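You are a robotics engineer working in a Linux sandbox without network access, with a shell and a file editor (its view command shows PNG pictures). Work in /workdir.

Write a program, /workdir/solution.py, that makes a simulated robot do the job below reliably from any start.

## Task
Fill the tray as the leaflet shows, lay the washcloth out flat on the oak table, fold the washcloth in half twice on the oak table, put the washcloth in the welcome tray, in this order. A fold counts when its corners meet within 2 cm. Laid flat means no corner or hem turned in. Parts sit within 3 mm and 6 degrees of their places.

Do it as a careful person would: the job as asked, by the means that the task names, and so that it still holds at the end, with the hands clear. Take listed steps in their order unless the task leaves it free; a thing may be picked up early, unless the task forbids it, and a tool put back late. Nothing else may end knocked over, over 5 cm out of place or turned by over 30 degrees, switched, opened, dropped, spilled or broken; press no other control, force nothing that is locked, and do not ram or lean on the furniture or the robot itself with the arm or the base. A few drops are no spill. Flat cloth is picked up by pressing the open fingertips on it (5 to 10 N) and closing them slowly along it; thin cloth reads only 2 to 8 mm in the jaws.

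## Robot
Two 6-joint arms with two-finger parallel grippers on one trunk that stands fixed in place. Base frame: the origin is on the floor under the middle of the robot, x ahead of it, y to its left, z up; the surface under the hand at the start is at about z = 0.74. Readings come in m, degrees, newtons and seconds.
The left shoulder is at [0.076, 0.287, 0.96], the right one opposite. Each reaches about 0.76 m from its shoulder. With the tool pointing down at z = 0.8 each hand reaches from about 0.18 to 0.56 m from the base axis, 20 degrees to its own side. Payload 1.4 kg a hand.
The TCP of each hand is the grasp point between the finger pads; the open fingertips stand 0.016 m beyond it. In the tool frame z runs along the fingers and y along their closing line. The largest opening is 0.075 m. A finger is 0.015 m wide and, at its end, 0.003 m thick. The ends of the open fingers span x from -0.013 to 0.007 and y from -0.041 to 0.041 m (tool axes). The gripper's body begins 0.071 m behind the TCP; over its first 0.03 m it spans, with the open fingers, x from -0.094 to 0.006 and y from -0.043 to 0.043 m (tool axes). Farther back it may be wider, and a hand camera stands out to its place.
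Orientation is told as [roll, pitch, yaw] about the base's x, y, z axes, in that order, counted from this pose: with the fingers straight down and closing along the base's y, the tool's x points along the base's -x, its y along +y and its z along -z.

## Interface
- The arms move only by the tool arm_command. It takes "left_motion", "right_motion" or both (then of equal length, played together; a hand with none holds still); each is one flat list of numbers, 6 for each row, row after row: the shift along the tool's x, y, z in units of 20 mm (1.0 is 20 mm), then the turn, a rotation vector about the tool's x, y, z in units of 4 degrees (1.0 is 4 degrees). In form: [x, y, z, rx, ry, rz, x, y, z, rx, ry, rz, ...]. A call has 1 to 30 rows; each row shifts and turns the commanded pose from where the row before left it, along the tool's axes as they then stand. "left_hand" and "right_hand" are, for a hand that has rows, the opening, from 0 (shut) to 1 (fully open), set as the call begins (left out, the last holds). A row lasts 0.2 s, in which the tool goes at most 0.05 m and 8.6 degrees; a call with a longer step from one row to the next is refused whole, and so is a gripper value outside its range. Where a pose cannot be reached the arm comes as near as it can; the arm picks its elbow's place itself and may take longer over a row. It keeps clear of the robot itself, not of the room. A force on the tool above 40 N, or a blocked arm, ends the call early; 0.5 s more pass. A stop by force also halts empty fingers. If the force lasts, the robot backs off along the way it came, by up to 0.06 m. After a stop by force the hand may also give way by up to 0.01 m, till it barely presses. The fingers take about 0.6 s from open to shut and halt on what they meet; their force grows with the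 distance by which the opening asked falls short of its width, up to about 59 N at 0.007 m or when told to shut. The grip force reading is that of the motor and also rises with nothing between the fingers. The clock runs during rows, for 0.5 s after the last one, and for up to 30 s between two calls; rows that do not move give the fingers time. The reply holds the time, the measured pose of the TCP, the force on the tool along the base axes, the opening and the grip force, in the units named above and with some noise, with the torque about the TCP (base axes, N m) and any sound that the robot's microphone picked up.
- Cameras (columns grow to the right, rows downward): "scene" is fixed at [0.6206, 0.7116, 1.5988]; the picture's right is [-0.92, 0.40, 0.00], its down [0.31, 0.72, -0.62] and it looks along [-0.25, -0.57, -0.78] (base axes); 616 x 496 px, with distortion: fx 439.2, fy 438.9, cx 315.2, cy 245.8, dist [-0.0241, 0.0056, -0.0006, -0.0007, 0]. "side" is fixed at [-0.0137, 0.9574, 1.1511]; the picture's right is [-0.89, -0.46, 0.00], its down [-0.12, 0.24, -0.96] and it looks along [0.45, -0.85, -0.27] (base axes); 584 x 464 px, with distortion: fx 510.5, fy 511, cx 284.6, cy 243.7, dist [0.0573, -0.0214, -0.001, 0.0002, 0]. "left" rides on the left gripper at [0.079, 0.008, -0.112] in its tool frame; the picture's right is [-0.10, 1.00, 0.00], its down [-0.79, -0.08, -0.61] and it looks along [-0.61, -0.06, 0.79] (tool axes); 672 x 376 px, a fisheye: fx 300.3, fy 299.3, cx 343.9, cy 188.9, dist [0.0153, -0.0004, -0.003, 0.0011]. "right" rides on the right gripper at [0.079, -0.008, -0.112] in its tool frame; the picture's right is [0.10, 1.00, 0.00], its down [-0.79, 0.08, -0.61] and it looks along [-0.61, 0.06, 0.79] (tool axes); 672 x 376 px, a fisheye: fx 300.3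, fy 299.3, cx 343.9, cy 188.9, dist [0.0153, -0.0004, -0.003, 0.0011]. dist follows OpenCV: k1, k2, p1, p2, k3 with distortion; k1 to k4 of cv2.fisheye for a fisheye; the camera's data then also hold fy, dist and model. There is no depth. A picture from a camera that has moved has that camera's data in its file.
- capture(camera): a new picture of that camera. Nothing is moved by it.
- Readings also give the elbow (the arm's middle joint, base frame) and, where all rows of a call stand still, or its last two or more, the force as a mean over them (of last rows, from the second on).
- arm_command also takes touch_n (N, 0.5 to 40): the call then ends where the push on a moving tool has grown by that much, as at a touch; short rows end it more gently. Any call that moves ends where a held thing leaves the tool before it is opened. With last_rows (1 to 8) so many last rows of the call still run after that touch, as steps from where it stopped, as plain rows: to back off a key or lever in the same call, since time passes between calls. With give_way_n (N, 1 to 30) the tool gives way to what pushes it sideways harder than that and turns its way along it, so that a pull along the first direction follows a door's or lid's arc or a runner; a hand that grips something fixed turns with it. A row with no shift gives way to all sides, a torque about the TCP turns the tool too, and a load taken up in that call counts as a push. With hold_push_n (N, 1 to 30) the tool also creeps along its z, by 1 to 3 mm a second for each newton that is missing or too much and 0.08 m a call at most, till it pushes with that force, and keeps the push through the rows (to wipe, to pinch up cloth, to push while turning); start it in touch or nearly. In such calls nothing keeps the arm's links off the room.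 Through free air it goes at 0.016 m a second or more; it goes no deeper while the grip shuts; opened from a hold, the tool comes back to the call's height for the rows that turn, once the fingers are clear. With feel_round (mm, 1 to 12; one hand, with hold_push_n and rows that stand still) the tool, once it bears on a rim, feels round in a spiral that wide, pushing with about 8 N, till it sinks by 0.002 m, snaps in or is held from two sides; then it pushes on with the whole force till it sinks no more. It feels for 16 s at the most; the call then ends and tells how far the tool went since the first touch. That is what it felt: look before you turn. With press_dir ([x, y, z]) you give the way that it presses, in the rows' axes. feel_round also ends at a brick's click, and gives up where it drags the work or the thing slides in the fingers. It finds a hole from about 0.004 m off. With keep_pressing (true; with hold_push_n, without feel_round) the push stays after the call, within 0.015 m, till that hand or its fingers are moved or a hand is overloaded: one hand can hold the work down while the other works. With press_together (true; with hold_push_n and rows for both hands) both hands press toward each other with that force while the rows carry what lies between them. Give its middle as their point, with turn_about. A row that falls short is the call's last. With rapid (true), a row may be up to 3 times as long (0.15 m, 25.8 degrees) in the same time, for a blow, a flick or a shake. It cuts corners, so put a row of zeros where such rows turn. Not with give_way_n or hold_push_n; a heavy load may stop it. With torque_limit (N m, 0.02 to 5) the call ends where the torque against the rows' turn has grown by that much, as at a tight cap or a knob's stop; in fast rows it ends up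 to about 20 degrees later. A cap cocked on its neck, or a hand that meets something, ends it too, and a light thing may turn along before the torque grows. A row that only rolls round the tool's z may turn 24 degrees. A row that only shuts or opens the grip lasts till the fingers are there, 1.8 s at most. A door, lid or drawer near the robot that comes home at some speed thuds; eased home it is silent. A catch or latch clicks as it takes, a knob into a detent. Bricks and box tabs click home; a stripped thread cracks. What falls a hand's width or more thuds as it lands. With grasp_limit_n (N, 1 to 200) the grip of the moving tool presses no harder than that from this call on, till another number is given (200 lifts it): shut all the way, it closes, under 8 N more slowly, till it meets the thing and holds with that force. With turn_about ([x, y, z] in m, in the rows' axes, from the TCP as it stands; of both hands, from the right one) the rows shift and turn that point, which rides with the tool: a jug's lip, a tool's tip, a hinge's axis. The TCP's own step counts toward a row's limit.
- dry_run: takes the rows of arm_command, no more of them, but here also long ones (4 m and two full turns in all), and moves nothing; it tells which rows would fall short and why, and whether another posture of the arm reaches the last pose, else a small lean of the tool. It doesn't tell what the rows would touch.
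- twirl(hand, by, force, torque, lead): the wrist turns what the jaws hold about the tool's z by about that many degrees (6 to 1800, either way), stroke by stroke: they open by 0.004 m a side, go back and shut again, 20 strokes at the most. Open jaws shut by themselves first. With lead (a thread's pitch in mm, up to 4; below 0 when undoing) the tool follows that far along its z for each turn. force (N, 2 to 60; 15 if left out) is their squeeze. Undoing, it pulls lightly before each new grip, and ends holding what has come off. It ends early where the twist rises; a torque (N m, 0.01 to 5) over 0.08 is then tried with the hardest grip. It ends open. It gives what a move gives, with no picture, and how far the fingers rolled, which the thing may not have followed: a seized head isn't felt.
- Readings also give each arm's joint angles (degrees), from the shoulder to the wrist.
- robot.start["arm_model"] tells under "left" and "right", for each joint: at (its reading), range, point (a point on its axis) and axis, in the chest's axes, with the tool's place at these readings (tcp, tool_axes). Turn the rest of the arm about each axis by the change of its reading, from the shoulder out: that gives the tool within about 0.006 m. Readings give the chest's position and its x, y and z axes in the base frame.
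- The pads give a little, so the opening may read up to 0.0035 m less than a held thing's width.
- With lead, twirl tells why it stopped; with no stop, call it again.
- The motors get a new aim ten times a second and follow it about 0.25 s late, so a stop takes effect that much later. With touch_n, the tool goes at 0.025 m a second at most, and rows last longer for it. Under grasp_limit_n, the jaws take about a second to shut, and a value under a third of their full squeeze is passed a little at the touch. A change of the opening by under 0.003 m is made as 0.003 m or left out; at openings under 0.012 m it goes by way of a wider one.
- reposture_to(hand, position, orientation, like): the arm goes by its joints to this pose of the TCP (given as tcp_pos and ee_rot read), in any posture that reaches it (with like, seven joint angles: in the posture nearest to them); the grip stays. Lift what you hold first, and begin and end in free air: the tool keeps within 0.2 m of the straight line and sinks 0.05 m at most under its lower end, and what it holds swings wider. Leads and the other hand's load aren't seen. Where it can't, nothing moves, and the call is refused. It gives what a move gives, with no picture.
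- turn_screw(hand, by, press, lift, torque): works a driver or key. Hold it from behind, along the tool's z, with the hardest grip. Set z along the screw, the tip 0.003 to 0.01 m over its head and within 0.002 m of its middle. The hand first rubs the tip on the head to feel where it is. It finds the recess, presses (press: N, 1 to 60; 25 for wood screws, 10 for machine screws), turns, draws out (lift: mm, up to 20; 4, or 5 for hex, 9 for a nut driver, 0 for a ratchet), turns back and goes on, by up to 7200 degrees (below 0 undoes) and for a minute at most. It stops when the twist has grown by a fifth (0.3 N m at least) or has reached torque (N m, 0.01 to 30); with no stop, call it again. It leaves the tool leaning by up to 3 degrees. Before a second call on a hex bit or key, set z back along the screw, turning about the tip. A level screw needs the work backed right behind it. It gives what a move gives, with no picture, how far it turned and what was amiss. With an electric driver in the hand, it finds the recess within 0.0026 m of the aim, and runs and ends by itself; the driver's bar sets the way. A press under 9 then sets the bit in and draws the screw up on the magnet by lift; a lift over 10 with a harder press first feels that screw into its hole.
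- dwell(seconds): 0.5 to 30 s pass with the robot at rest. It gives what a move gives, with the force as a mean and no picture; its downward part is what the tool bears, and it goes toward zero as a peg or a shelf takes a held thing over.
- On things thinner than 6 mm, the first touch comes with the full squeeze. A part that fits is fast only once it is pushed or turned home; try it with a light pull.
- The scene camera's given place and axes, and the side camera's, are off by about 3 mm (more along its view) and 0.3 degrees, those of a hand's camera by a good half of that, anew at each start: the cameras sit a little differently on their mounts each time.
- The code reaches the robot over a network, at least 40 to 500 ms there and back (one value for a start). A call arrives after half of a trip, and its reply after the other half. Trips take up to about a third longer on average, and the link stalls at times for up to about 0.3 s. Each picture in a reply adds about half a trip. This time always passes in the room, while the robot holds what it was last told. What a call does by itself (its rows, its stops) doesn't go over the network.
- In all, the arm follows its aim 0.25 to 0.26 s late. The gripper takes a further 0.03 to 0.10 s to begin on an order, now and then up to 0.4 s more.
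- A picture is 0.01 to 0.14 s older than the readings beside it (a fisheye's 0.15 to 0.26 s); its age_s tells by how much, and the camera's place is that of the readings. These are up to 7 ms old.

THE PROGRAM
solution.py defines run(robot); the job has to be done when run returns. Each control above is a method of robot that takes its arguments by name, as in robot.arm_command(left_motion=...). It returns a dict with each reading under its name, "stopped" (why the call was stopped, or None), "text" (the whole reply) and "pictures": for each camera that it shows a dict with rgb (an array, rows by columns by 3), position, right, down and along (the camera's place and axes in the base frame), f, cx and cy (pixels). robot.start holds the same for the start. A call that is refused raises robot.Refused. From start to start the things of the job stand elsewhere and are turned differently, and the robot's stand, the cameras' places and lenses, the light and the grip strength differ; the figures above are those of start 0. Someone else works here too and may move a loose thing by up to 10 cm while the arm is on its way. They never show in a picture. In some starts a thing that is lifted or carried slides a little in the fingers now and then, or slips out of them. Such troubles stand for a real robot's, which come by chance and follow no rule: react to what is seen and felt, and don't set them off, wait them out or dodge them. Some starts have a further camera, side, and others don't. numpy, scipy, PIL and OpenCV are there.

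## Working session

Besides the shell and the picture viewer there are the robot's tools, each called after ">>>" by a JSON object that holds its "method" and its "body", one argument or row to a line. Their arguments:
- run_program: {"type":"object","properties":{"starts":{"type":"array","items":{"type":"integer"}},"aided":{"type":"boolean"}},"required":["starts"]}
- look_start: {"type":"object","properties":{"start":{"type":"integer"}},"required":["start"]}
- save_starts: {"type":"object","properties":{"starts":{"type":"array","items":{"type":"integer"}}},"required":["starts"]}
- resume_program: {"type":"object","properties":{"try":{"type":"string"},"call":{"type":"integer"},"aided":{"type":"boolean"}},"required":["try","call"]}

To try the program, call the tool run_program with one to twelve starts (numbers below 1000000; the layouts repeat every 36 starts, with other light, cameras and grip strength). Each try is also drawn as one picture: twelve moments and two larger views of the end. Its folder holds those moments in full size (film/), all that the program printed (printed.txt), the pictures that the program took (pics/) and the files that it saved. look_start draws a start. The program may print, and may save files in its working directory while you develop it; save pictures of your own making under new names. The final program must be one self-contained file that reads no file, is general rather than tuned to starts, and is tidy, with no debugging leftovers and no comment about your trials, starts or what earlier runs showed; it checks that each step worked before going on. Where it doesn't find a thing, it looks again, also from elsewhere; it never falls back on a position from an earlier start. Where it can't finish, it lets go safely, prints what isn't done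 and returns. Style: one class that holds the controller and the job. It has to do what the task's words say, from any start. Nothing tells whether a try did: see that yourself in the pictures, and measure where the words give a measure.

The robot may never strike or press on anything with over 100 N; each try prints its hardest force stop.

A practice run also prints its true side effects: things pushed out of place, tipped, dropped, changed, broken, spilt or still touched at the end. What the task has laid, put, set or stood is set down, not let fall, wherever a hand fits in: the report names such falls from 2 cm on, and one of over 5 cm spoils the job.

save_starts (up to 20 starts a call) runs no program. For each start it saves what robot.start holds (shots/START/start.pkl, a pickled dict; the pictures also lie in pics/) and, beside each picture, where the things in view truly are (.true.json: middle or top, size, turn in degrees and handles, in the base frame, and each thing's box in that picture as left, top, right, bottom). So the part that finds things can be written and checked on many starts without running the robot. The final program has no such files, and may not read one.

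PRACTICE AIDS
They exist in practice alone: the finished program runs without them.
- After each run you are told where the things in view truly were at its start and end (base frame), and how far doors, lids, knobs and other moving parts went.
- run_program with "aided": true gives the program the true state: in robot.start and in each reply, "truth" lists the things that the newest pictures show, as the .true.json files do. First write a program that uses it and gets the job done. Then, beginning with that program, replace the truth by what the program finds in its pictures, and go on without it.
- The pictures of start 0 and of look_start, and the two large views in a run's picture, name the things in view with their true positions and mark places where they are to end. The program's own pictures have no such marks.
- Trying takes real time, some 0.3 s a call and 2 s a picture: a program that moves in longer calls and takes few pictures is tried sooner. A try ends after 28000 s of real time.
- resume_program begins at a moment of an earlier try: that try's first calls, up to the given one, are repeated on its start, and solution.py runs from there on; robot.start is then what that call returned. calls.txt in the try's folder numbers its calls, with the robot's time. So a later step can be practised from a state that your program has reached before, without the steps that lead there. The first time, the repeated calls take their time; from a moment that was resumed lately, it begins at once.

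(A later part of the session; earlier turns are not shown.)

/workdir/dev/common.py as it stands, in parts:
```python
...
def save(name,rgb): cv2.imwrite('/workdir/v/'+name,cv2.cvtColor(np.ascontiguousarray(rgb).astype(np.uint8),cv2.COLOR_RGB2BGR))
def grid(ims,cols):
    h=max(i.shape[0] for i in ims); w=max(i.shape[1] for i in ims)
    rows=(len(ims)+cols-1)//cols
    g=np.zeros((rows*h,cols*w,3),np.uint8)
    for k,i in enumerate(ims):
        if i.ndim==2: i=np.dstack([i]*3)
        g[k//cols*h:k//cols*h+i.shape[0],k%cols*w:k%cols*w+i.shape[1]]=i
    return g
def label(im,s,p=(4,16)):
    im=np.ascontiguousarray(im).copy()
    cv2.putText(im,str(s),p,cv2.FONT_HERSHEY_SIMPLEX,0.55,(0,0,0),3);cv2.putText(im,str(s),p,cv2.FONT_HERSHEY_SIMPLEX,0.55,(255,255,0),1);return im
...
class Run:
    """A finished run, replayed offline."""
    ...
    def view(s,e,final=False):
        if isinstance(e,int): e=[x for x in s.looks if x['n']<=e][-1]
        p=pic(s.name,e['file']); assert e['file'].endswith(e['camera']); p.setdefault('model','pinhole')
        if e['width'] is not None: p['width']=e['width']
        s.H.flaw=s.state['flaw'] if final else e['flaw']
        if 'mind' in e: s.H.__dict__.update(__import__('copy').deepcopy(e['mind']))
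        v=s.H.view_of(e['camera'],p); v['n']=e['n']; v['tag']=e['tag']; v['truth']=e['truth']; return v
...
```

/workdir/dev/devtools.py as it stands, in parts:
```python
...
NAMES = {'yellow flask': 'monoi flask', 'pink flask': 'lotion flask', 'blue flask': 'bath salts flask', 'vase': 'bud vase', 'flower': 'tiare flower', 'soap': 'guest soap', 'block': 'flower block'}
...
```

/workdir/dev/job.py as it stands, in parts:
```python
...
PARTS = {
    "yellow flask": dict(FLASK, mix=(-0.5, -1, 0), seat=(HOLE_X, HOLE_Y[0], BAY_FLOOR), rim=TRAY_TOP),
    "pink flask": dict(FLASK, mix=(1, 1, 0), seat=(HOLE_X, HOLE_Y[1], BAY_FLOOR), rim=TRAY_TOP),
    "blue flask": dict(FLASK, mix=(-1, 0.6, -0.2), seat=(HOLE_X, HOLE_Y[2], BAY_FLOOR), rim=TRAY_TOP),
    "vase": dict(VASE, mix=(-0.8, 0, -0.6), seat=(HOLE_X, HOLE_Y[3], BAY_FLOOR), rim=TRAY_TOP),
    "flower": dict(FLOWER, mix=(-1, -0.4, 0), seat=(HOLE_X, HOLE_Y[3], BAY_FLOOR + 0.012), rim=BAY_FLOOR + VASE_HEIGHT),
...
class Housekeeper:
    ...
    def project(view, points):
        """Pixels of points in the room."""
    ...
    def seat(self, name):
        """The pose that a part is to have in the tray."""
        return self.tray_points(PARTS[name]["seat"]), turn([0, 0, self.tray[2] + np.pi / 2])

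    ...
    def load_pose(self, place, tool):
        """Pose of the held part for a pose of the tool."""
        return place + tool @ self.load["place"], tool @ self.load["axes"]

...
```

```bash
cd /workdir; sed -n '1,10p;84,110p' runs/046_start21/notes.txt | cut -c1-150; cd dev; cat > t80.py <<'E'
import sys
from common import *
R=Run(sys.argv[1]); name=sys.argv[2]; last=None
for e in R.log:
    t=(e.get('truth') or {}).get(name)
    if t:
        s=(tuple(np.round(t['centre'],3)),t.get('tilt'),t.get('yaw'))
        if last is None or np.abs(np.array(s[0])-last[0]).max()>float(sys.argv[3]) or abs(s[1]-last[1])>8:
            if int(sys.argv[4])<=e['n']<=int(sys.argv[5]): print(e['n'],e.get('tag',''),list(map(float,s[0])),s[1],s[2], 'w',e['reply'].get('right_gripper_width'),e['reply'].get('left_gripper_width'))
            last=s
E
python3 t80.py 046_start21 "tiare flower" 0.004 0 999; cat t76.py
```

```text
[37 t=71] missing []
[37 t=71] plan flower False left 4.101 pitch -25 yaw -55.16
[40 t=88]   track flower True [0.2 2.6 0. ] err [-3.7  3.5 -0.2]
[42 t=90]   track flower True [0.5 1.  0. ] err [-3.1  4.5 -0.2]
[50 t=101] TROUBLE the flower has slipped
[61 t=115]   track flower True [-0.2  0.7  0. ] err [-3.1  3.9 -0.2]
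[61 t=115] search flower
[65 t=124] plan flower False left 2.8 pitch -30 yaw -70.53
[67 t=130]   track flower True [-1.9 -0.6  0. ] err [-8.3 15.4  0. ]
[69 t=132]   track flower True [-0.4  2.   0. ] err [-8.4 17.6  0. ]
[227 t=367]   load 1 [-1.4 -0.  -2.1] [-0.   0.6  0. ] w 28.1
[229 t=368]   load 1 [ 0.1  0.2 -0.3] [-0.   0.2  0. ] w 28.1
[232 t=372]   load 2 [ 1.   0.  -0.5] [ 0.1  2.7 -0. ] w 28.1
[233 t=374]    miss [ 6.436  -1.0648  3.6973]
[234 t=375]    miss [ 0.206   0.2048 -0.098 ]
[235 t=378]    crept -0.3792 None [ 5.  0.  7. 17.]
[237 t=379] insert vase 3 at [ 3.3022  3.0319 -8.3166] 1.039 0.8842
[238 t=380]    true [ 5.  2.  7. 17.] -> [ 5.  2.  7. 17.]
[238 t=380] left 0.007229
[249 t=395] inspect vase 0.8487 [0.1738 0.8925 7.3538] 11.7
[249 t=395] plan vase True right 0.9172 pitch -19.19 yaw -3.374
[251 t=398]   track vase True [1.  0.6 0. ] err [ 0.8 -0.1 -0.1]
[253 t=399]   track vase True [ 0.  -1.4  0. ] err [ 0.8 -1.4 -0.1]
[262 t=409]   load 1 [2.6 1.3 7.8] [-2.6  0.7  0.9] w 29
[264 t=411]   load 1 [-3.6  1.3  2.8] [-2.8 -4.3  0.8] w 29
[265 t=413]    miss [ 1.9982  2.6941 -2.2876]
[266 t=414]    miss [-0.1194 -0.1305 -0.0618]
[267 t=417]    crept 3.873 None [-4. -2. 16.  2.]
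[268 t=421]    felt -7.27 True [ 7. -2.  6. 32.]
[269 t=421] insert vase 0 at [ 21.4269   0.098  -22.0543] 2.874 0.2304
[270 t=423]    true [ 7. -2.  6. 32.] -> [ 2. -2. 23. 33.]
[271 t=423]   load 1 [3.1 0.2 6.5] [-0.6  0.9  0.1] w 29
[273 t=424]   load 1 [10.7  1.  -9.2] [-0.7 11.9  0.6] w 29
[274 t=426]    miss [1.6843 0.6328 0.2526]
[275 t=427]    miss [-0.2121 -0.0282 -1.0587]
[276 t=430]    crept -6.306 None [ 5. -1.  9. 22.]
[278 t=431] insert vase 1 at [ 11.7381   1.3909 -12.6986] 1.336 0.3763
1 survey [0.507, 0.144, 0.751] 75 0.0 w 0.0751 0.0751
45 take flower [0.512, 0.146, 0.751] 75 -24.0 w 0.0751 0.0052
47 take flower [0.509, 0.147, 0.779] 75 -24.0 w 0.0751 0.0052
48 take flower [0.511, 0.147, 0.853] 75 -24.0 w 0.0751 0.0052
49 lay flower [0.286, -0.224, 0.856] 75 -18.0 w 0.0751 0.0052
52 lay flower [0.515, 0.147, 0.857] 76 -22.0 w 0.0751 0.0052
54 lay flower [0.514, 0.147, 0.761] 76 -22.0 w 0.0751 0.0052
55 lay flower [0.514, 0.147, 0.751] 75 -22.0 w 0.0751 0.0052
74 take flower [0.513, 0.148, 0.779] 76 -26.0 w 0.0751 0.0052
75 take flower [0.514, 0.146, 0.863] 76 -26.0 w 0.0751 0.0052
76 lay flower [0.293, -0.238, 0.869] 76 -23.0 w 0.0751 0.0052
78 lay flower [0.294, -0.239, 0.772] 74 -28.0 w 0.0751 0.0052
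79 lay flower [0.295, -0.242, 0.764] 61 -41.0 w 0.0751 0.0055
335 take flower [0.249, -0.327, 0.777] 167 64.0 w 0.0009 0.0751
336 take flower [0.255, -0.335, 0.777] 170 50.0 w None None
337 take flower [0.26, -0.328, 0.773] 180 21.0 w 0.0003 0.0751
348 search flower [0.216, -0.371, 0.773] 180 21.0 w 0.0 0.0751
import sys
from common import *
import job as jb
R=Run(sys.argv[1]); H=R.H; a,b=int(sys.argv[2]),int(sys.argv[3])
ims=[label(v['rgb'],f"{v['n']} {v['camera']} {v['tag']}") for v in R.views(lambda e:a<=e['n']<=b and e['camera']!='scene')]
print(len(ims)); k=int(sys.argv[4]) if len(sys.argv)>4 else 1
save('a.png',grid(ims[::k][:8],2))
for e in R.log:
    if a<=e['n']<=b and e['kind']=='arm_command' and len(sys.argv)>5:
        t=e['truth'].get('tiare flower',{}); print(e['n'],e['pose']['right'][0] if 'pose' in e else '',e['reply']['right_gripper_width'],t.get('centre'),t.get('tilt'))
```

```bash
cd /workdir; sed -n '10,84p' runs/046_start21/notes.txt | grep -v "miss" | cut -c1-120 | sed -n '1,70p'; cd dev; python3 t76.py 046_start21 38 86
```

```text
[69 t=132]   track flower True [-0.4  2.   0. ] err [-8.4 17.6  0. ]
[77 t=143]   load 1 [ 0.3 -0.5  0.2] [-0.1 -0.1 -0.1] w 5.2
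[85 t=152]   track flower True [ 0.8 -4.3  0. ] err [-2.2 13.4 -6.9]
[85 t=152] plan yellow flask True right 0.005611 pitch -24.78 yaw 22.46
[88 t=161]   track yellow flask True [1.9 2.4 0. ] err [1.5 1.7 1.3]
[90 t=162]   track yellow flask True [-0.6  0.1  0. ] err [0.9 1.7 1.3]
[97 t=171]   load 1 [-0.5 -1.2  0.5] [ 0.3 -0.5 -0.2] w 28.4
[101 t=177]   load 1 [-0.1  0.2  0.2] [ 0.  0. -0.] w 28.4
[103 t=180]    true [ 0. -2. 21.  1.] -> [ 0. -1.  1.  1.]
[104 t=180] insert yellow flask 0 at [ -1.4192   0.1339 -13.4258] 0.4506 0.8694
[105 t=181]    true [ 0. -1.  1.  1.] -> [ 0. -1.  0.  0.]
[105 t=181] left 0.001527
[111 t=187] plan pink flask True right 0.7583 pitch -14.96 yaw -0.7108
[114 t=195]   track pink flask True [ 0.1 -0.4  0. ] err [-1.2 -1.3  1.6]
[116 t=196]   track pink flask True [1.4 0.4 0. ] err [ 0.2 -0.9  1.6]
[123 t=205]   load 1 [-0.4  0.6  0.4] [-0.1 -0.4  0. ] w 28.4
[125 t=207]   load 1 [ 0.3  0.1 -0.2] [-0.   0.2  0. ] w 28.4
[130 t=213]    true [ 0.  2. 22.  0.] -> [-1.  1.  4.  0.]
[131 t=213] insert pink flask 0 at [ -0.8245   0.315  -12.1459] 0.3794 0.8558
[132 t=214]    true [-1.  1.  4.  0.] -> [0. 1. 0. 0.]
[132 t=214] left -2.119e-05
[138 t=220] plan blue flask True right 0.5794 pitch -15.02 yaw -0.4219
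[140 t=224]   track blue flask True [1.3 0.3 0. ] err [ 1.  -1.2  1.4]
[142 t=225]   track blue flask True [0.4 0.4 0. ] err [ 1.4 -0.8  1.4]
[149 t=233]   load 1 [-0.6  0.3  0.4] [-0.  -0.5  0. ] w 28.4
[151 t=235]   load 1 [ 0.4  0.1 -0.3] [-0.   0.2  0. ] w 28.4
[156 t=241]    true [ 0. -1. 20.  0.] -> [-1. -1.  3.  0.]
[157 t=241] insert blue flask 0 at [ -0.5359   0.5419 -12.6842] 0.3953 0.8748
[158 t=242]    true [-1. -1.  3.  0.] -> [-1. -1.  0.  0.]
[158 t=242] left -0.0001079
[164 t=248] plan vase True right 0.8749 pitch -34.99 yaw 16.31
[166 t=249]   track vase True [-0.3  1.8  0. ] err [-0.6  1.8 -0.9]
[168 t=251]   track vase False [0. 0. 0.] err [-0.6  1.8 -0.9]
[169 t=252] search vase
[177 t=272] plan vase True right 2.06 pitch -44.94 yaw 13.01
[179 t=279]   track vase True [-1.  7.  0.] err [-2.2  8.  -3. ]
[181 t=280]   track vase True [ 0.  -2.1  0. ] err [-2.2  5.9 -3. ]
[189 t=290]   load 1 [-0.2  0.2  0.5] [-0.  0.  0.] w 28.1
[191 t=292]   load 1 [ 0.1 -0.1 -0.1] [ 0.   0.2 -0. ] w 28.1
[194 t=298]    crept 3.376 None [ 3. -3. 16.  2.]
[195 t=315]    felt 0.8502 False [12.  0. 16.  0.]
[197 t=316] insert vase 0 at [25.9568  4.3423  2.8591] 12.09 0.6236
[198 t=318]    true [13.  1. 18.  1.] -> [ 5. -1. 31.  2.]
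[199 t=318]   load 1 [-1.   0.1 -1.1] [-0.   0.1  0. ] w 28.1
[201 t=319]   load 1 [2.  0.2 0.8] [-0.   0.2  0. ] w 28.1
[209 t=333]    crept -3.051 None [ 3.  0. 11. 12.]
[211 t=334] insert vase 1 at [ 8.8819  3.5616 -5.0248] 0.8273 0.9509
[212 t=336]    true [ 3.  0. 11. 12.] -> [-3.  0. 27. 13.]
[213 t=336]   load 1 [-3.4 -0.1 -4.8] [ 0.   0.6 -0.1] w 28.1
[215 t=337]   load 1 [ 0.4 -0.2 -0.4] [ 0.  0. -0.] w 28.1
[218 t=340]   load 2 [ 4.4 -0.2 -5.1] [ 0.1  1.  -0. ] w 28.1
[222 t=347]    crept 9.4 None [17. -0. 18.  8.]
[223 t=364]    felt 6.289 False [29.  5. 17.  7.]
[225 t=365] insert vase 2 at [37.3402  6.7047  4.011 ] 13.94 0.8198
[226 t=367]    true [31.  4. 19.  7.] -> [24.  4. 33.  9.]
[227 t=367]   load 1 [-1.4 -0.  -2.1] [-0.   0.6  0. ] w 28.1
13
```

View /workdir/v/a.png

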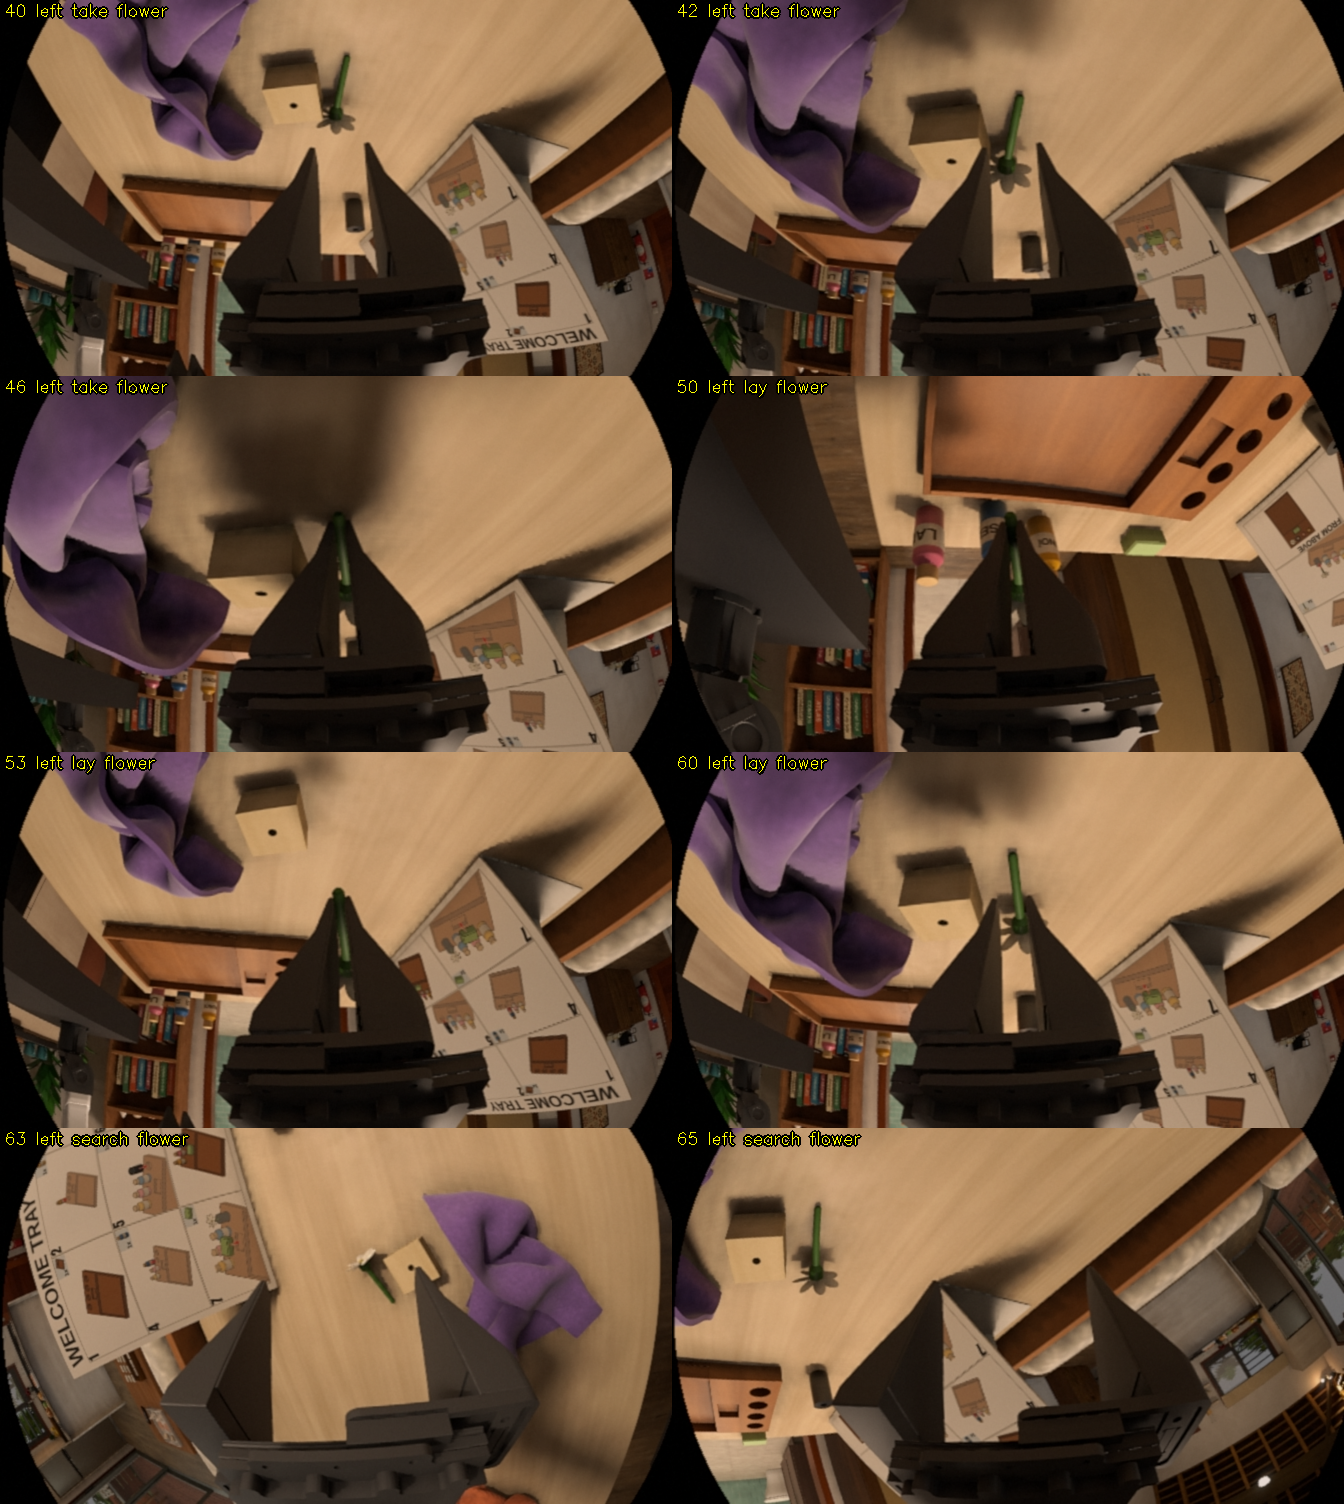

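```bash
cd /workdir/dev; cat > t81.py <<'E'
import sys
from common import *
import job as jb
from devtools_names import NAMES
R=Run(sys.argv[1]); H=R.H; name=sys.argv[2]; ns=[int(x) for x in sys.argv[3:]]
ims=[]
for n in ns:
    v=R.view(n); t=v['truth'].get(NAMES[name]); k=3
    if H.load and H.load['name']==name and v['camera']==H.load['hand']: place,axes=H.load_pose(*v['tool'])
    elif name in H.things: place,axes=H.things[name]['place'],H.things[name]['axes']
    elif H.load: place,axes=H.seat(name); place=place+.02*jb.UP
    else: place,axes=H.seat(name)
    mesh=jb.PARTS[name]['mesh']; c=H.project(v,place+axes[:,2]*mesh[...,2].mean())
    im=cv2.resize((255*(v['rgb']/255.)**.6).astype(np.uint8),None,fx=k,fy=k,interpolation=cv2.INTER_CUBIC)
    for p in H.project(v,place+mesh[[1,-2]].reshape(-1,3)@axes.T): cv2.circle(im,(int((p[0]+.5)*k),int((p[1]+.5)*k)),1,(255,255,0),-1)
    x,y=int(c[0]*k),int(c[1]*k); im=np.pad(im,((250,250),(250,250),(0,0)))[y+20:y+480,x+30:x+470]
    ims.append(label(im,f"{v['n']} {v['camera']} tilt {t and t['tilt']}"))
save('a.png',grid(ims,4))
E
python3 - <<'E'
s=open('/workdir/dev/devtools.py').read().split('\n')
open('/workdir/dev/devtools_names.py','w').write(s[1]+'\n')
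E
python3 t81.py 046_start21 vase 166 168 179 181 185 189 191 197 201 211 215 218
```

```text
(no output)
```

View /workdir/v/a.png

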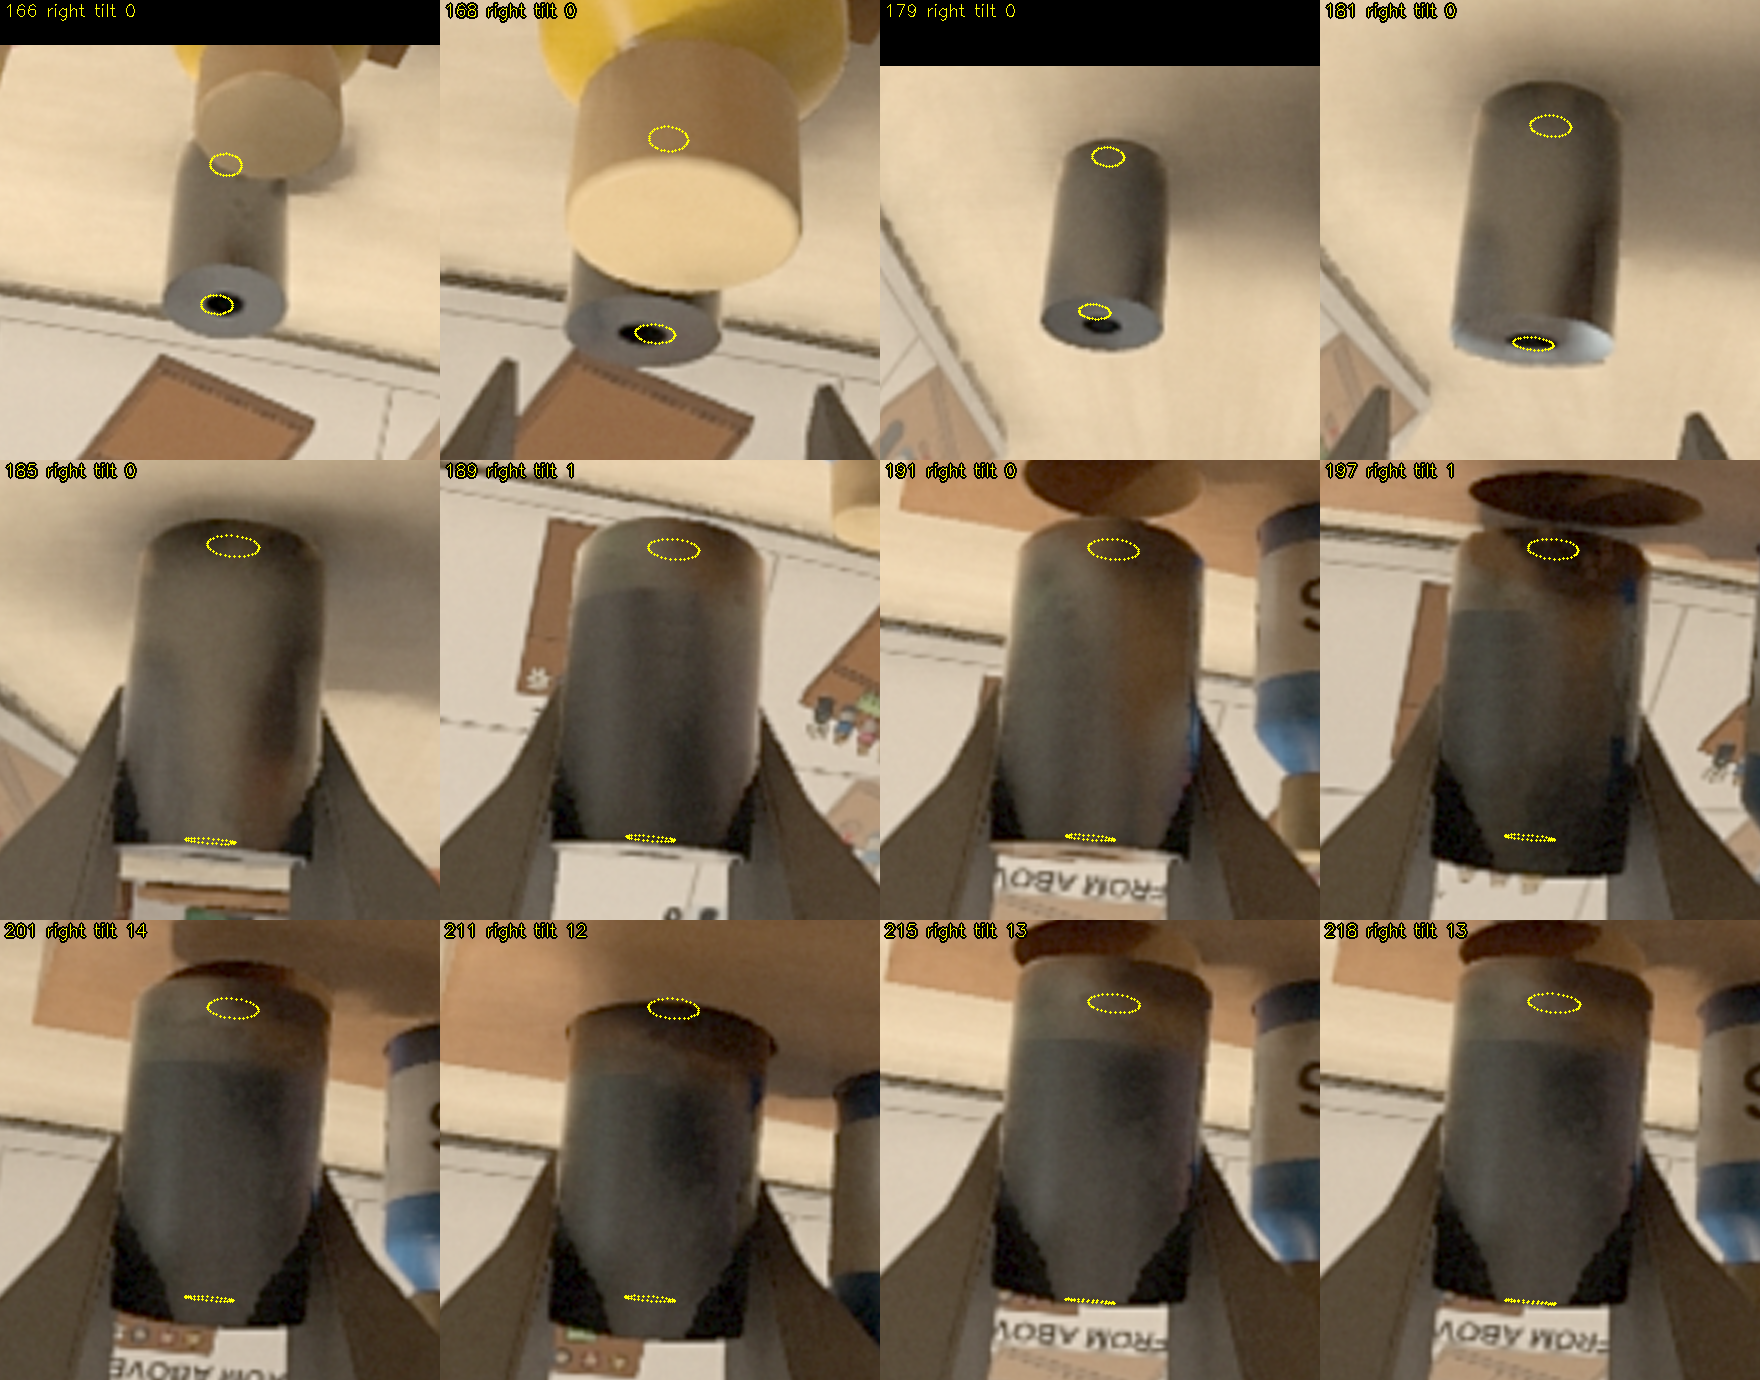

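```bash
cd /workdir; for d in runs/045_* runs/046_*; do echo $d; grep -A14 "plan vase True" $d/notes.txt | grep "plan vase\|crept\|felt\|insert vase" | cut -d']' -f2- | cut -c1-90 | head -6; done; cat dev/src/c_sight.py | sed -n 1,266p
```

```text
runs/045_start20
 plan vase True right 0.7905 pitch -30.1 yaw -3.632
 insert vase 0 at [  2.2988   0.6018 -13.3665] 0.9342 0.1203
runs/045_start27
 plan vase True right 1.124 pitch -44.93 yaw 11.94
 insert vase 0 at [ 6.4396  0.7122 -3.6472] 12.92 0.2697
 plan vase True right 1.322 pitch -44.98 yaw 10.19
 insert vase 0 at [  4.9948  -1.3974 -17.8482] 2.103 0.5133
runs/045_start28
 plan vase True right 0.7961 pitch -35.09 yaw -1.169
    felt in vain True
 insert vase 0 at [17.0701  0.5068  1.9426] 9.666 0.5216
runs/045_start3
 plan vase True right 0.6679 pitch -24.88 yaw 3.283
    felt in vain True
 insert vase 0 at [  1.5216   0.9737 -15.9142] 3.116 0.4716
runs/045_start35
 plan vase True right 0.5557 pitch -24.93 yaw -0.4154
    felt in vain True
 insert vase 0 at [  2.0779   0.3587 -16.5415] 1.619 0.2626
runs/045_start5
 plan vase True right 0.6452 pitch -25.1 yaw 3.36
    felt in vain True
 insert vase 0 at [ 10.0518   1.2322 -15.7341] 8.089 0.4316
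runs/046_start10
 plan vase True right 0.6797 pitch -25.2 yaw -1.812
    crept -10.02 None [0. 0. 0. 1.]
 insert vase 0 at [  2.2707   1.1258 -17.0702] 0.4215 0.7128
runs/046_start20
 plan vase True right 0.7639 pitch -30.19 yaw 3.028
    crept -6.184 None [ 1. -1.  4.  0.]
 insert vase 0 at [  1.4851  -0.4615 -13.7741] 0.6893 0.4046
runs/046_start21
 plan vase True right 0.8749 pitch -34.99 yaw 16.31
 plan vase True right 2.06 pitch -44.94 yaw 13.01
    crept 3.376 None [ 3. -3. 16.  2.]
    felt 0.8502 False [12.  0. 16.  0.]
 insert vase 0 at [25.9568  4.3423  2.8591] 12.09 0.6236
 plan vase True right 0.9172 pitch -19.19 yaw -3.374
runs/046_start27
 plan vase True right 1.127 pitch -44.91 yaw 9.107
    crept 5.447 None [ 6. -3. 16.  1.]
    felt 3.648 False [15.  0. 16.  1.]
 insert vase 0 at [29.2256  3.8276 -0.5352] 11.59 0.5568
runs/046_start28
 plan vase True right 0.7937 pitch -35.18 yaw 0.8357
    crept 7.902 None [ 5. -4. 16.  2.]
    felt 6.062 False [ 8. -2. 15.  6.]
 insert vase 0 at [16.3421  1.8199  3.1956] 9.843 0.5431
runs/046_start5
 plan vase True right 0.6256 pitch -24.94 yaw -3.057
    crept -9.073 None [ 1. -1.  0.  0.]
 insert vase 0 at [  7.1753  -1.4965 -14.9295] 6.938 0.6039
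 plan vase True right 1.457 pitch -35.39 yaw -5.86
    crept -8.5 None [1. 2. 0. 1.]
 insert vase 0 at [  2.3606   0.4061 -16.0892] 0.1621 0.3967

    # ------------------------------------------------------------------ cameras

    @staticmethod
    def given_axes(picture):
        return Rotation.from_matrix(np.array([picture["right"], picture["down"], picture["along"]]).T).as_matrix()

    def camera_pose(self, hand, place, axes):
        offset, facing_axes = self.mount[hand]
        return place + axes @ offset, axes @ facing_axes

    def view_of(self, camera, picture):
        """A picture with its camera's true pose and a mask of the pixels that show the room."""
        view = dict(picture, camera=camera, place=np.array(picture["position"]), axes=self.given_axes(picture))
        view["free"] = np.ones(picture["rgb"].shape[:2], bool)
        if camera in HANDS:
            offset, facing_axes = self.mount[camera]
            tool_axes = view["axes"] @ facing_axes.T
            view["q"] = self.solve(camera, view["place"] - tool_axes @ offset, tool_axes)
            view["tool"] = self.true_pose(camera, view["q"])
            view["place"], view["axes"] = self.camera_pose(camera, *view["tool"])
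            view["free"] = self.free_pixels(camera, view.setdefault("width", self.width(camera)))
        return view

    def look(self, camera):
        return self.view_of(camera, self.robot.capture(camera=camera)["pictures"][camera])

    def free_pixels(self, hand, width):
        """Pixels of a hand's camera that lie inside its lens circle and beside its gripper."""
        lens = self.robot.start["pictures"][hand]
        view = dict(lens, place=self.mount[hand][0], axes=self.mount[hand][1])
        free = np.zeros(lens["rgb"].shape[:2], np.uint8)
        cv2.circle(free, (int(lens["cx"]), int(lens["cy"])), 322, 1, -1)
        blade = np.array([[0.007, 0.004, 0.014], [0.009, 0.008, -0.02], [0.010, 0.026, -0.06], [0.010, 0.029, -0.072],
                          [-0.07, 0.02, -0.072], [-0.07, 0, -0.07], [-0.02, 0, 0], [-0.007, 0, 0.016], [0.005, 0, 0.017]])
        for side in (-1, 1):
            outline = self.project(view, (blade + [0, width / 2, 0]) * [1, side, 1])
            cv2.fillPoly(free, [np.round(outline).astype(np.int32)], 0)
        cv2.rectangle(free, (150, 272), (550, free.shape[0]), 0, -1)
        return cv2.erode(free, np.ones((9, 9), np.uint8)) > 0

    @staticmethod
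    def project(view, points):
        """Pixels of points in the room."""
        local = (np.asarray(points, float) - view["place"]) @ view["axes"]
        x, y, z, k = local[..., 0], local[..., 1], local[..., 2], view["dist"]
        if view["model"] == "fisheye":
            r = np.hypot(x, y) + 1e-12
            angle = np.arctan2(r, z)
            a2 = angle * angle
            scale = angle * (1 + a2 * (k[0] + a2 * (k[1] + a2 * (k[2] + a2 * k[3])))) / r
            x, y = x * scale, y * scale
        else:
            x, y = x / np.maximum(z, 1e-3), y / np.maximum(z, 1e-3)
            r2 = np.minimum(x * x + y * y, 2)
            scale = 1 + r2 * (k[0] + r2 * (k[1] + r2 * k[4]))
            x, y = (x * scale + 2 * k[2] * x * y + k[3] * (r2 + 2 * x * x),
                    y * scale + k[2] * (r2 + 2 * y * y) + 2 * k[3] * x * y)
        return np.stack([view["f"] * x + view["cx"], view["fy"] * y + view["cy"]], -1)

    @staticmethod
    def rays(view, pixels):
        """Unit directions in the room of pixels."""
        flat = np.asarray(pixels, float).reshape(-1, 1, 2)
        lens = np.array([[view["f"], 0, view["cx"]], [0, view["fy"], view["cy"]], [0, 0, 1]])
        undo = cv2.fisheye.undistortPoints if view["model"] == "fisheye" else cv2.undistortPoints
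        plane = undo(flat, lens, np.array(view["dist"], float))[:, 0]
        return (unit(np.c_[plane, np.ones(len(plane))]) @ view["axes"].T).reshape(np.shape(pixels)[:-1] + (3,))

    def on_level(self, view, pixels, z):
        """Points at height z that pixels show."""
        rays = self.rays(view, pixels)
        return view["place"] + rays * ((z - view["place"][2]) / np.minimum(rays[..., 2:], -1e-3))

    @staticmethod
    def sample(image, pixels):
        """Interpolated values of an image at pixels of any shape; zero outside it."""
        shape = pixels.shape[:-1]
        flat = pixels.reshape(-1, 2).astype(np.float32)
        grid = np.resize(flat, (-(-len(flat) // 1024), 1024, 2))
        values = cv2.remap(image.astype(np.float32, copy=False), grid, None, cv2.INTER_LINEAR)
        return values.reshape((-1,) + image.shape[2:])[:len(flat)].reshape(shape + image.shape[2:])

    @staticmethod
    def clear(view, pixels):
        """Which of these pixels show the room."""
        limit = np.array(view["free"].shape[::-1]) - 1
        column, row = np.moveaxis(np.clip(np.round(pixels), 0, limit).astype(int), -1, 0)
        return view["free"][row, column] & ((pixels >= 0) & (pixels <= limit)).all(-1)

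    @staticmethod
    def level_grid(low, high, z, cell):
        """Points of a level raster; the first index runs along x, the second along y."""
        x, y = np.meshgrid(np.arange(low[0], high[0], cell), np.arange(low[1], high[1], cell), indexing="ij")
        return np.stack([x, y, np.full_like(x, z)], -1)

    def tints(self, view):
        """Per pixel: redness, blueness and brightness, as logarithms relative to the oak."""
        if "tints" not in view:
            log = np.log(cv2.GaussianBlur(view["rgb"].astype(np.float32), (0, 0), 0.7) + 6)
            tints = np.dstack([log[..., 0] - log[..., 1], log[..., 2] - log[..., 1], log[..., 1]])
            pixels = self.project(view, self.level_grid((0.25, -0.45), (0.7, 0.6), TABLE, 0.01))
            found = self.sample(tints, pixels)[self.clear(view, pixels)]
            oak = found[(abs(found[:, 0] - 0.17) < 0.17) & (abs(found[:, 1] + 0.32) < 0.2) & (found[:, 2] > 4)]
            known = self.oak.setdefault(view["camera"], [])
            if len(oak) > 100:
                known.append(np.median(oak[oak[:, 2] >= np.percentile(oak[:, 2], 40)], 0))
            view["tints"] = tints - np.median(known or [(0.17, -0.3, 5.2)], 0).astype(np.float32)
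        return view["tints"]

    # ------------------------------------------------------------------ the tray, and the arms' flaws

    def tray_points(self, local, tray=None):
        """Points of the tray's frame in the room."""
        x, y, yaw = self.tray if tray is None else tray
        return np.asarray(local, float) @ turn([0, 0, yaw]).T + [x, y, TABLE]

    def tray_local(self, points):
        """Points of the room in the tray's frame."""
        return (points - self.tray_points([0, 0, 0])) @ turn([0, 0, self.tray[2]])

    @staticmethod
    def tray_edges():
        """Points on the edges of the tray's top, their directions off the top, and which are its outline."""
        points, normals, outer = [], [], []
        for (middle, half_x, half_y), sign, step in (((0, 0.1497, 0.1046), 1, 0.006), (BAY, -1, 0.006), (RECESS, -1, 0.004)):
            for nx, ny in ((1, 0), (-1, 0), (0, 1), (0, -1)):
                run = half_y if nx else half_x
                for t in np.linspace(0.004 - run, run - 0.004, int(2 * run / step)):
                    points.append([middle + nx * half_x + abs(ny) * t, ny * half_y + abs(nx) * t, TRAY_TOP])
                    normals.append([sign * nx, sign * ny, 0])
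                    outer.append(sign > 0)
        for y, out in itertools.product(HOLE_Y, toward(np.arange(24) * 15.0)):
            points.append(HOLE_R * out + [HOLE_X, y, TRAY_TOP])
            normals.append(-out)
            outer.append(False)
        return np.array(points), np.array(normals, float), np.array(outer)

    @staticmethod
    def slopes(view, blur):
        """Gradients of brightness and of redness, relative to the local level."""
        image = cv2.GaussianBlur(view["rgb"].astype(np.float32), (0, 0), blur)
        level = cv2.GaussianBlur(image, (0, 0), 6) + 8
        slope = np.stack([cv2.Sobel(image, cv2.CV_32F, 1, 0), cv2.Sobel(image, cv2.CV_32F, 0, 1)], -2) / (8 * level[..., None, :])
        return [slope @ np.float32(mix) * view["free"][..., None] for mix in ([0.4, 0.45, 0.15], [1.3, -1.7, -0.1])]

    def edge_pixels(self, view, points, normals, tangents):
        """Pixels of edge points and the unit normals of those edges in the picture."""
        pixels = self.project(view, points)
        along = self.project(view, points + 1e-3 * tangents) - pixels
        across = unit(along[:, ::-1] * [1, -1])
        off = self.project(view, points + 1e-3 * normals) - pixels
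        return pixels, across * np.sign((off * across).sum(1))[:, None]

    @staticmethod
    def peaks(response, offsets):
        """Offset and strength of the best ridge in each column; strength 0 where it lies at an end."""
        best = (response * np.exp(-0.5 * (offsets[:, None] / offsets[-1]) ** 2)).argmax(0)
        height = response[best, np.arange(response.shape[1])]
        weight = np.clip(response - 0.6 * height, 0, None) * (abs(offsets[:, None] - offsets[best]) <= 1.5)
        inside = (best > 0) & (best < len(offsets) - 1)
        return (weight * offsets[:, None]).sum(0) / (weight.sum(0) + 1e-9), height * inside

    def fit_to_tray(self, view, search=0.0, leeway=(0.015, 0.1)):
        """The camera pose under which the tray's edges match the picture, or None.

        search is how many degrees to hunt around first; leeway is the trust in the given pose (m, rad).
        """
        local, normals, outer = self.tray_edges()
        points, normals = self.tray_points(local), normals @ turn([0, 0, self.tray[2]]).T
        tangents = np.cross(normals, UP)
        against_table = outer & (((view["place"] - points) * normals).sum(1) < 0.01)
        fit = dict(view)

        def response(slopes, pixels, across):
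            bright, red = (-(self.sample(slope, pixels) * across).sum(-1) for slope in slopes)
            return np.where(against_table, red, bright)

        if search:
            slopes, best = self.slopes(view, 2.0), -np.inf
            angles = np.radians(np.arange(-search, search + 0.1, 0.5))
            for roll in np.radians(np.arange(-(search // 3), search // 3 + 1) * 2):
                trial = dict(view, axes=view["axes"] @ turn([0, 0, roll]))
                pixels, across = self.edge_pixels(trial, points, normals, tangents)
                du, dv = ((self.project(dict(trial, axes=trial["axes"] @ turn(d)), points) - pixels) / 0.01
                          for d in ([0.01, 0, 0], [0, 0.01, 0]))
                shifted = pixels + angles[:, None, None, None] * du + angles[:, None, None] * dv
                score = np.tanh(response(slopes, shifted, across) / 0.05).sum(-1)
                if score.max() > best:
                    i, j = np.unravel_index(score.argmax(), score.shape)
                    best, fit["axes"] = score.max(), trial["axes"] @ turn([angles[i], angles[j], 0])
        slopes = self.slopes(view, 0.8)
        prior = np.diag(np.repeat(leeway, 3) ** -2.0)
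        for reach in (7, 5, 4, 3, 2.5, 2, 2):
            pixels, across = self.edge_pixels(fit, points, normals, tangents)
            offsets = np.arange(-reach, reach + 0.01, 0.25)
            miss, strength = self.peaks(response(slopes, pixels + offsets[:, None, None] * across, across), offsets)
            seen = self.clear(view, pixels)
            usable = seen & (strength > 0.025)
            effect = np.stack([((self.project(dict(fit, place=fit["place"] + d[:3], axes=turn(d[3:]) @ fit["axes"]), points)
                                 - pixels) * across).sum(1) / 1e-4 for d in np.eye(6) * 1e-4], 1)
            drift = np.r_[fit["place"] - view["place"], twist(fit["axes"] @ view["axes"].T)]
            weight = usable * 2.0
            for _ in range(6):
                information = effect.T @ (effect * weight[:, None])
                change = np.linalg.solve(information + prior, effect.T @ (weight * miss) - prior @ drift)
                rest = miss - effect @ change
                weight = 2 * usable / (1 + (4 * rest / reach) ** 2)
            fit["place"], fit["axes"] = fit["place"] + change[:3], turn(change[3:]) @ fit["axes"]
        fit["information"], fit["matched"], fit["seen"] = information, (usable & (abs(rest) < 1)).sum(), seen.sum()
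        return fit if fit["matched"] > max(70, 0.45 * fit["seen"]) else None

    def spot_tray(self, view):
        """Rough x, y and yaw of the tray from its colour and its dark holes, or None."""
        cell = 0.005
        grid = self.level_grid((0.1, -0.65), (0.85, 0.35), TABLE + TRAY_TOP, cell)
        pixels = self.project(view, grid)
        red, blue, bright = np.moveaxis(self.sample(self.tints(view), pixels), -1, 0)
        seen = self.clear(view, pixels)
        teak = (red > 0.16) & (red < 0.62) & (blue < -0.03) & (bright > -1.7)
        oak = (abs(red) < 0.1) & (abs(blue) < 0.15) & (bright > -0.6)
        x, y = np.meshgrid(np.arange(-44, 45) * cell, np.arange(-44, 45) * cell, indexing="ij")
        best = (0.3, None)
        for yaw in np.radians(np.arange(-30, 31, 3)):
            beyond = np.maximum(abs(x * np.cos(yaw) + y * np.sin(yaw)) - TRAY_HALF[0], abs(y * np.cos(yaw) - x * np.sin(yaw)) - TRAY_HALF[1])
            inside, ring = np.float32(beyond < 0), np.float32((beyond > 0.005) & (beyond < 0.035))
            score = (cv2.filter2D(np.float32(teak & seen) - np.float32(oak & seen), -1, inside / inside.sum())
                     + cv2.filter2D(np.float32(oak & seen) - np.float32(teak & seen), -1, 0.5 * ring / ring.sum()))
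            if score.max() > best[0]:
                best = score.max(), np.r_[grid.reshape(-1, 3)[score.argmax(), :2], yaw]
        return best[1]

    def learn_from(self, view, search=0.0):
        """Fit a hand's picture to the tray and keep it for the calibration."""
        fit = self.fit_to_tray(view, search)
        if fit is not None:
            spread = 4 * np.linalg.inv(fit["information"] + np.eye(6)) + np.diag([0.0005] * 3 + [0.0012] * 3) ** 2
            frame = turn([0, 0, self.tray[2]])
            self.sightings.append(dict(
                hand=view["camera"], q=view["q"], place=frame.T @ (fit["place"] - self.tray_points([0, 0, 0])),
                axes=frame.T @ fit["axes"], weight=np.linalg.cholesky(np.linalg.inv(spread)).T))
        return fit

    def calibrate(self):
        """The flaws of both arms and the tray's pose that best explain all sightings of the tray."""
        count = len(FLAW_MEAN)
        groups = {hand: {key: np.array([s[key] for s in self.sightings if s["hand"] == hand])
                         for key in ("q", "place", "axes", "weight")} for hand in HANDS}

        def residuals(x):
            parts = [x[3:]]
            for k, (hand, group) in enumerate(groups.items()):
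                if len(group["q"]):
                    flaw = FLAW_MEAN + FLAW_SPREAD * x[3 + k * count:3 + (k + 1) * count]
                    place, axes = self.camera_pose(hand, *self.true_pose(hand, group["q"], flaw))
                    seen_axes = turn([0, 0, x[2]]) @ group["axes"]
                    miss = np.c_[self.tray_points(group["place"], x[:3]) - place, twist(seen_axes @ axes.transpose(0, 2, 1))]
                    parts.append((group["weight"] @ miss[..., None]).ravel())
            return np.concatenate(parts)

        start = np.concatenate([self.tray] + [(self.flaw[hand] - FLAW_MEAN) / FLAW_SPREAD for hand in HANDS])
        scale = np.r_[0.005, 0.005, 0.01, np.ones(2 * count)]
        x = optimize.least_squares(residuals, start, x_scale=scale, loss="soft_l1", f_scale=2.5, max_nfev=12).x
        self.tray = x[:3]
        for k, hand in enumerate(HANDS):
            self.flaw[hand] = FLAW_MEAN + FLAW_SPREAD * x[3 + k * count:3 + (k + 1) * count]
```

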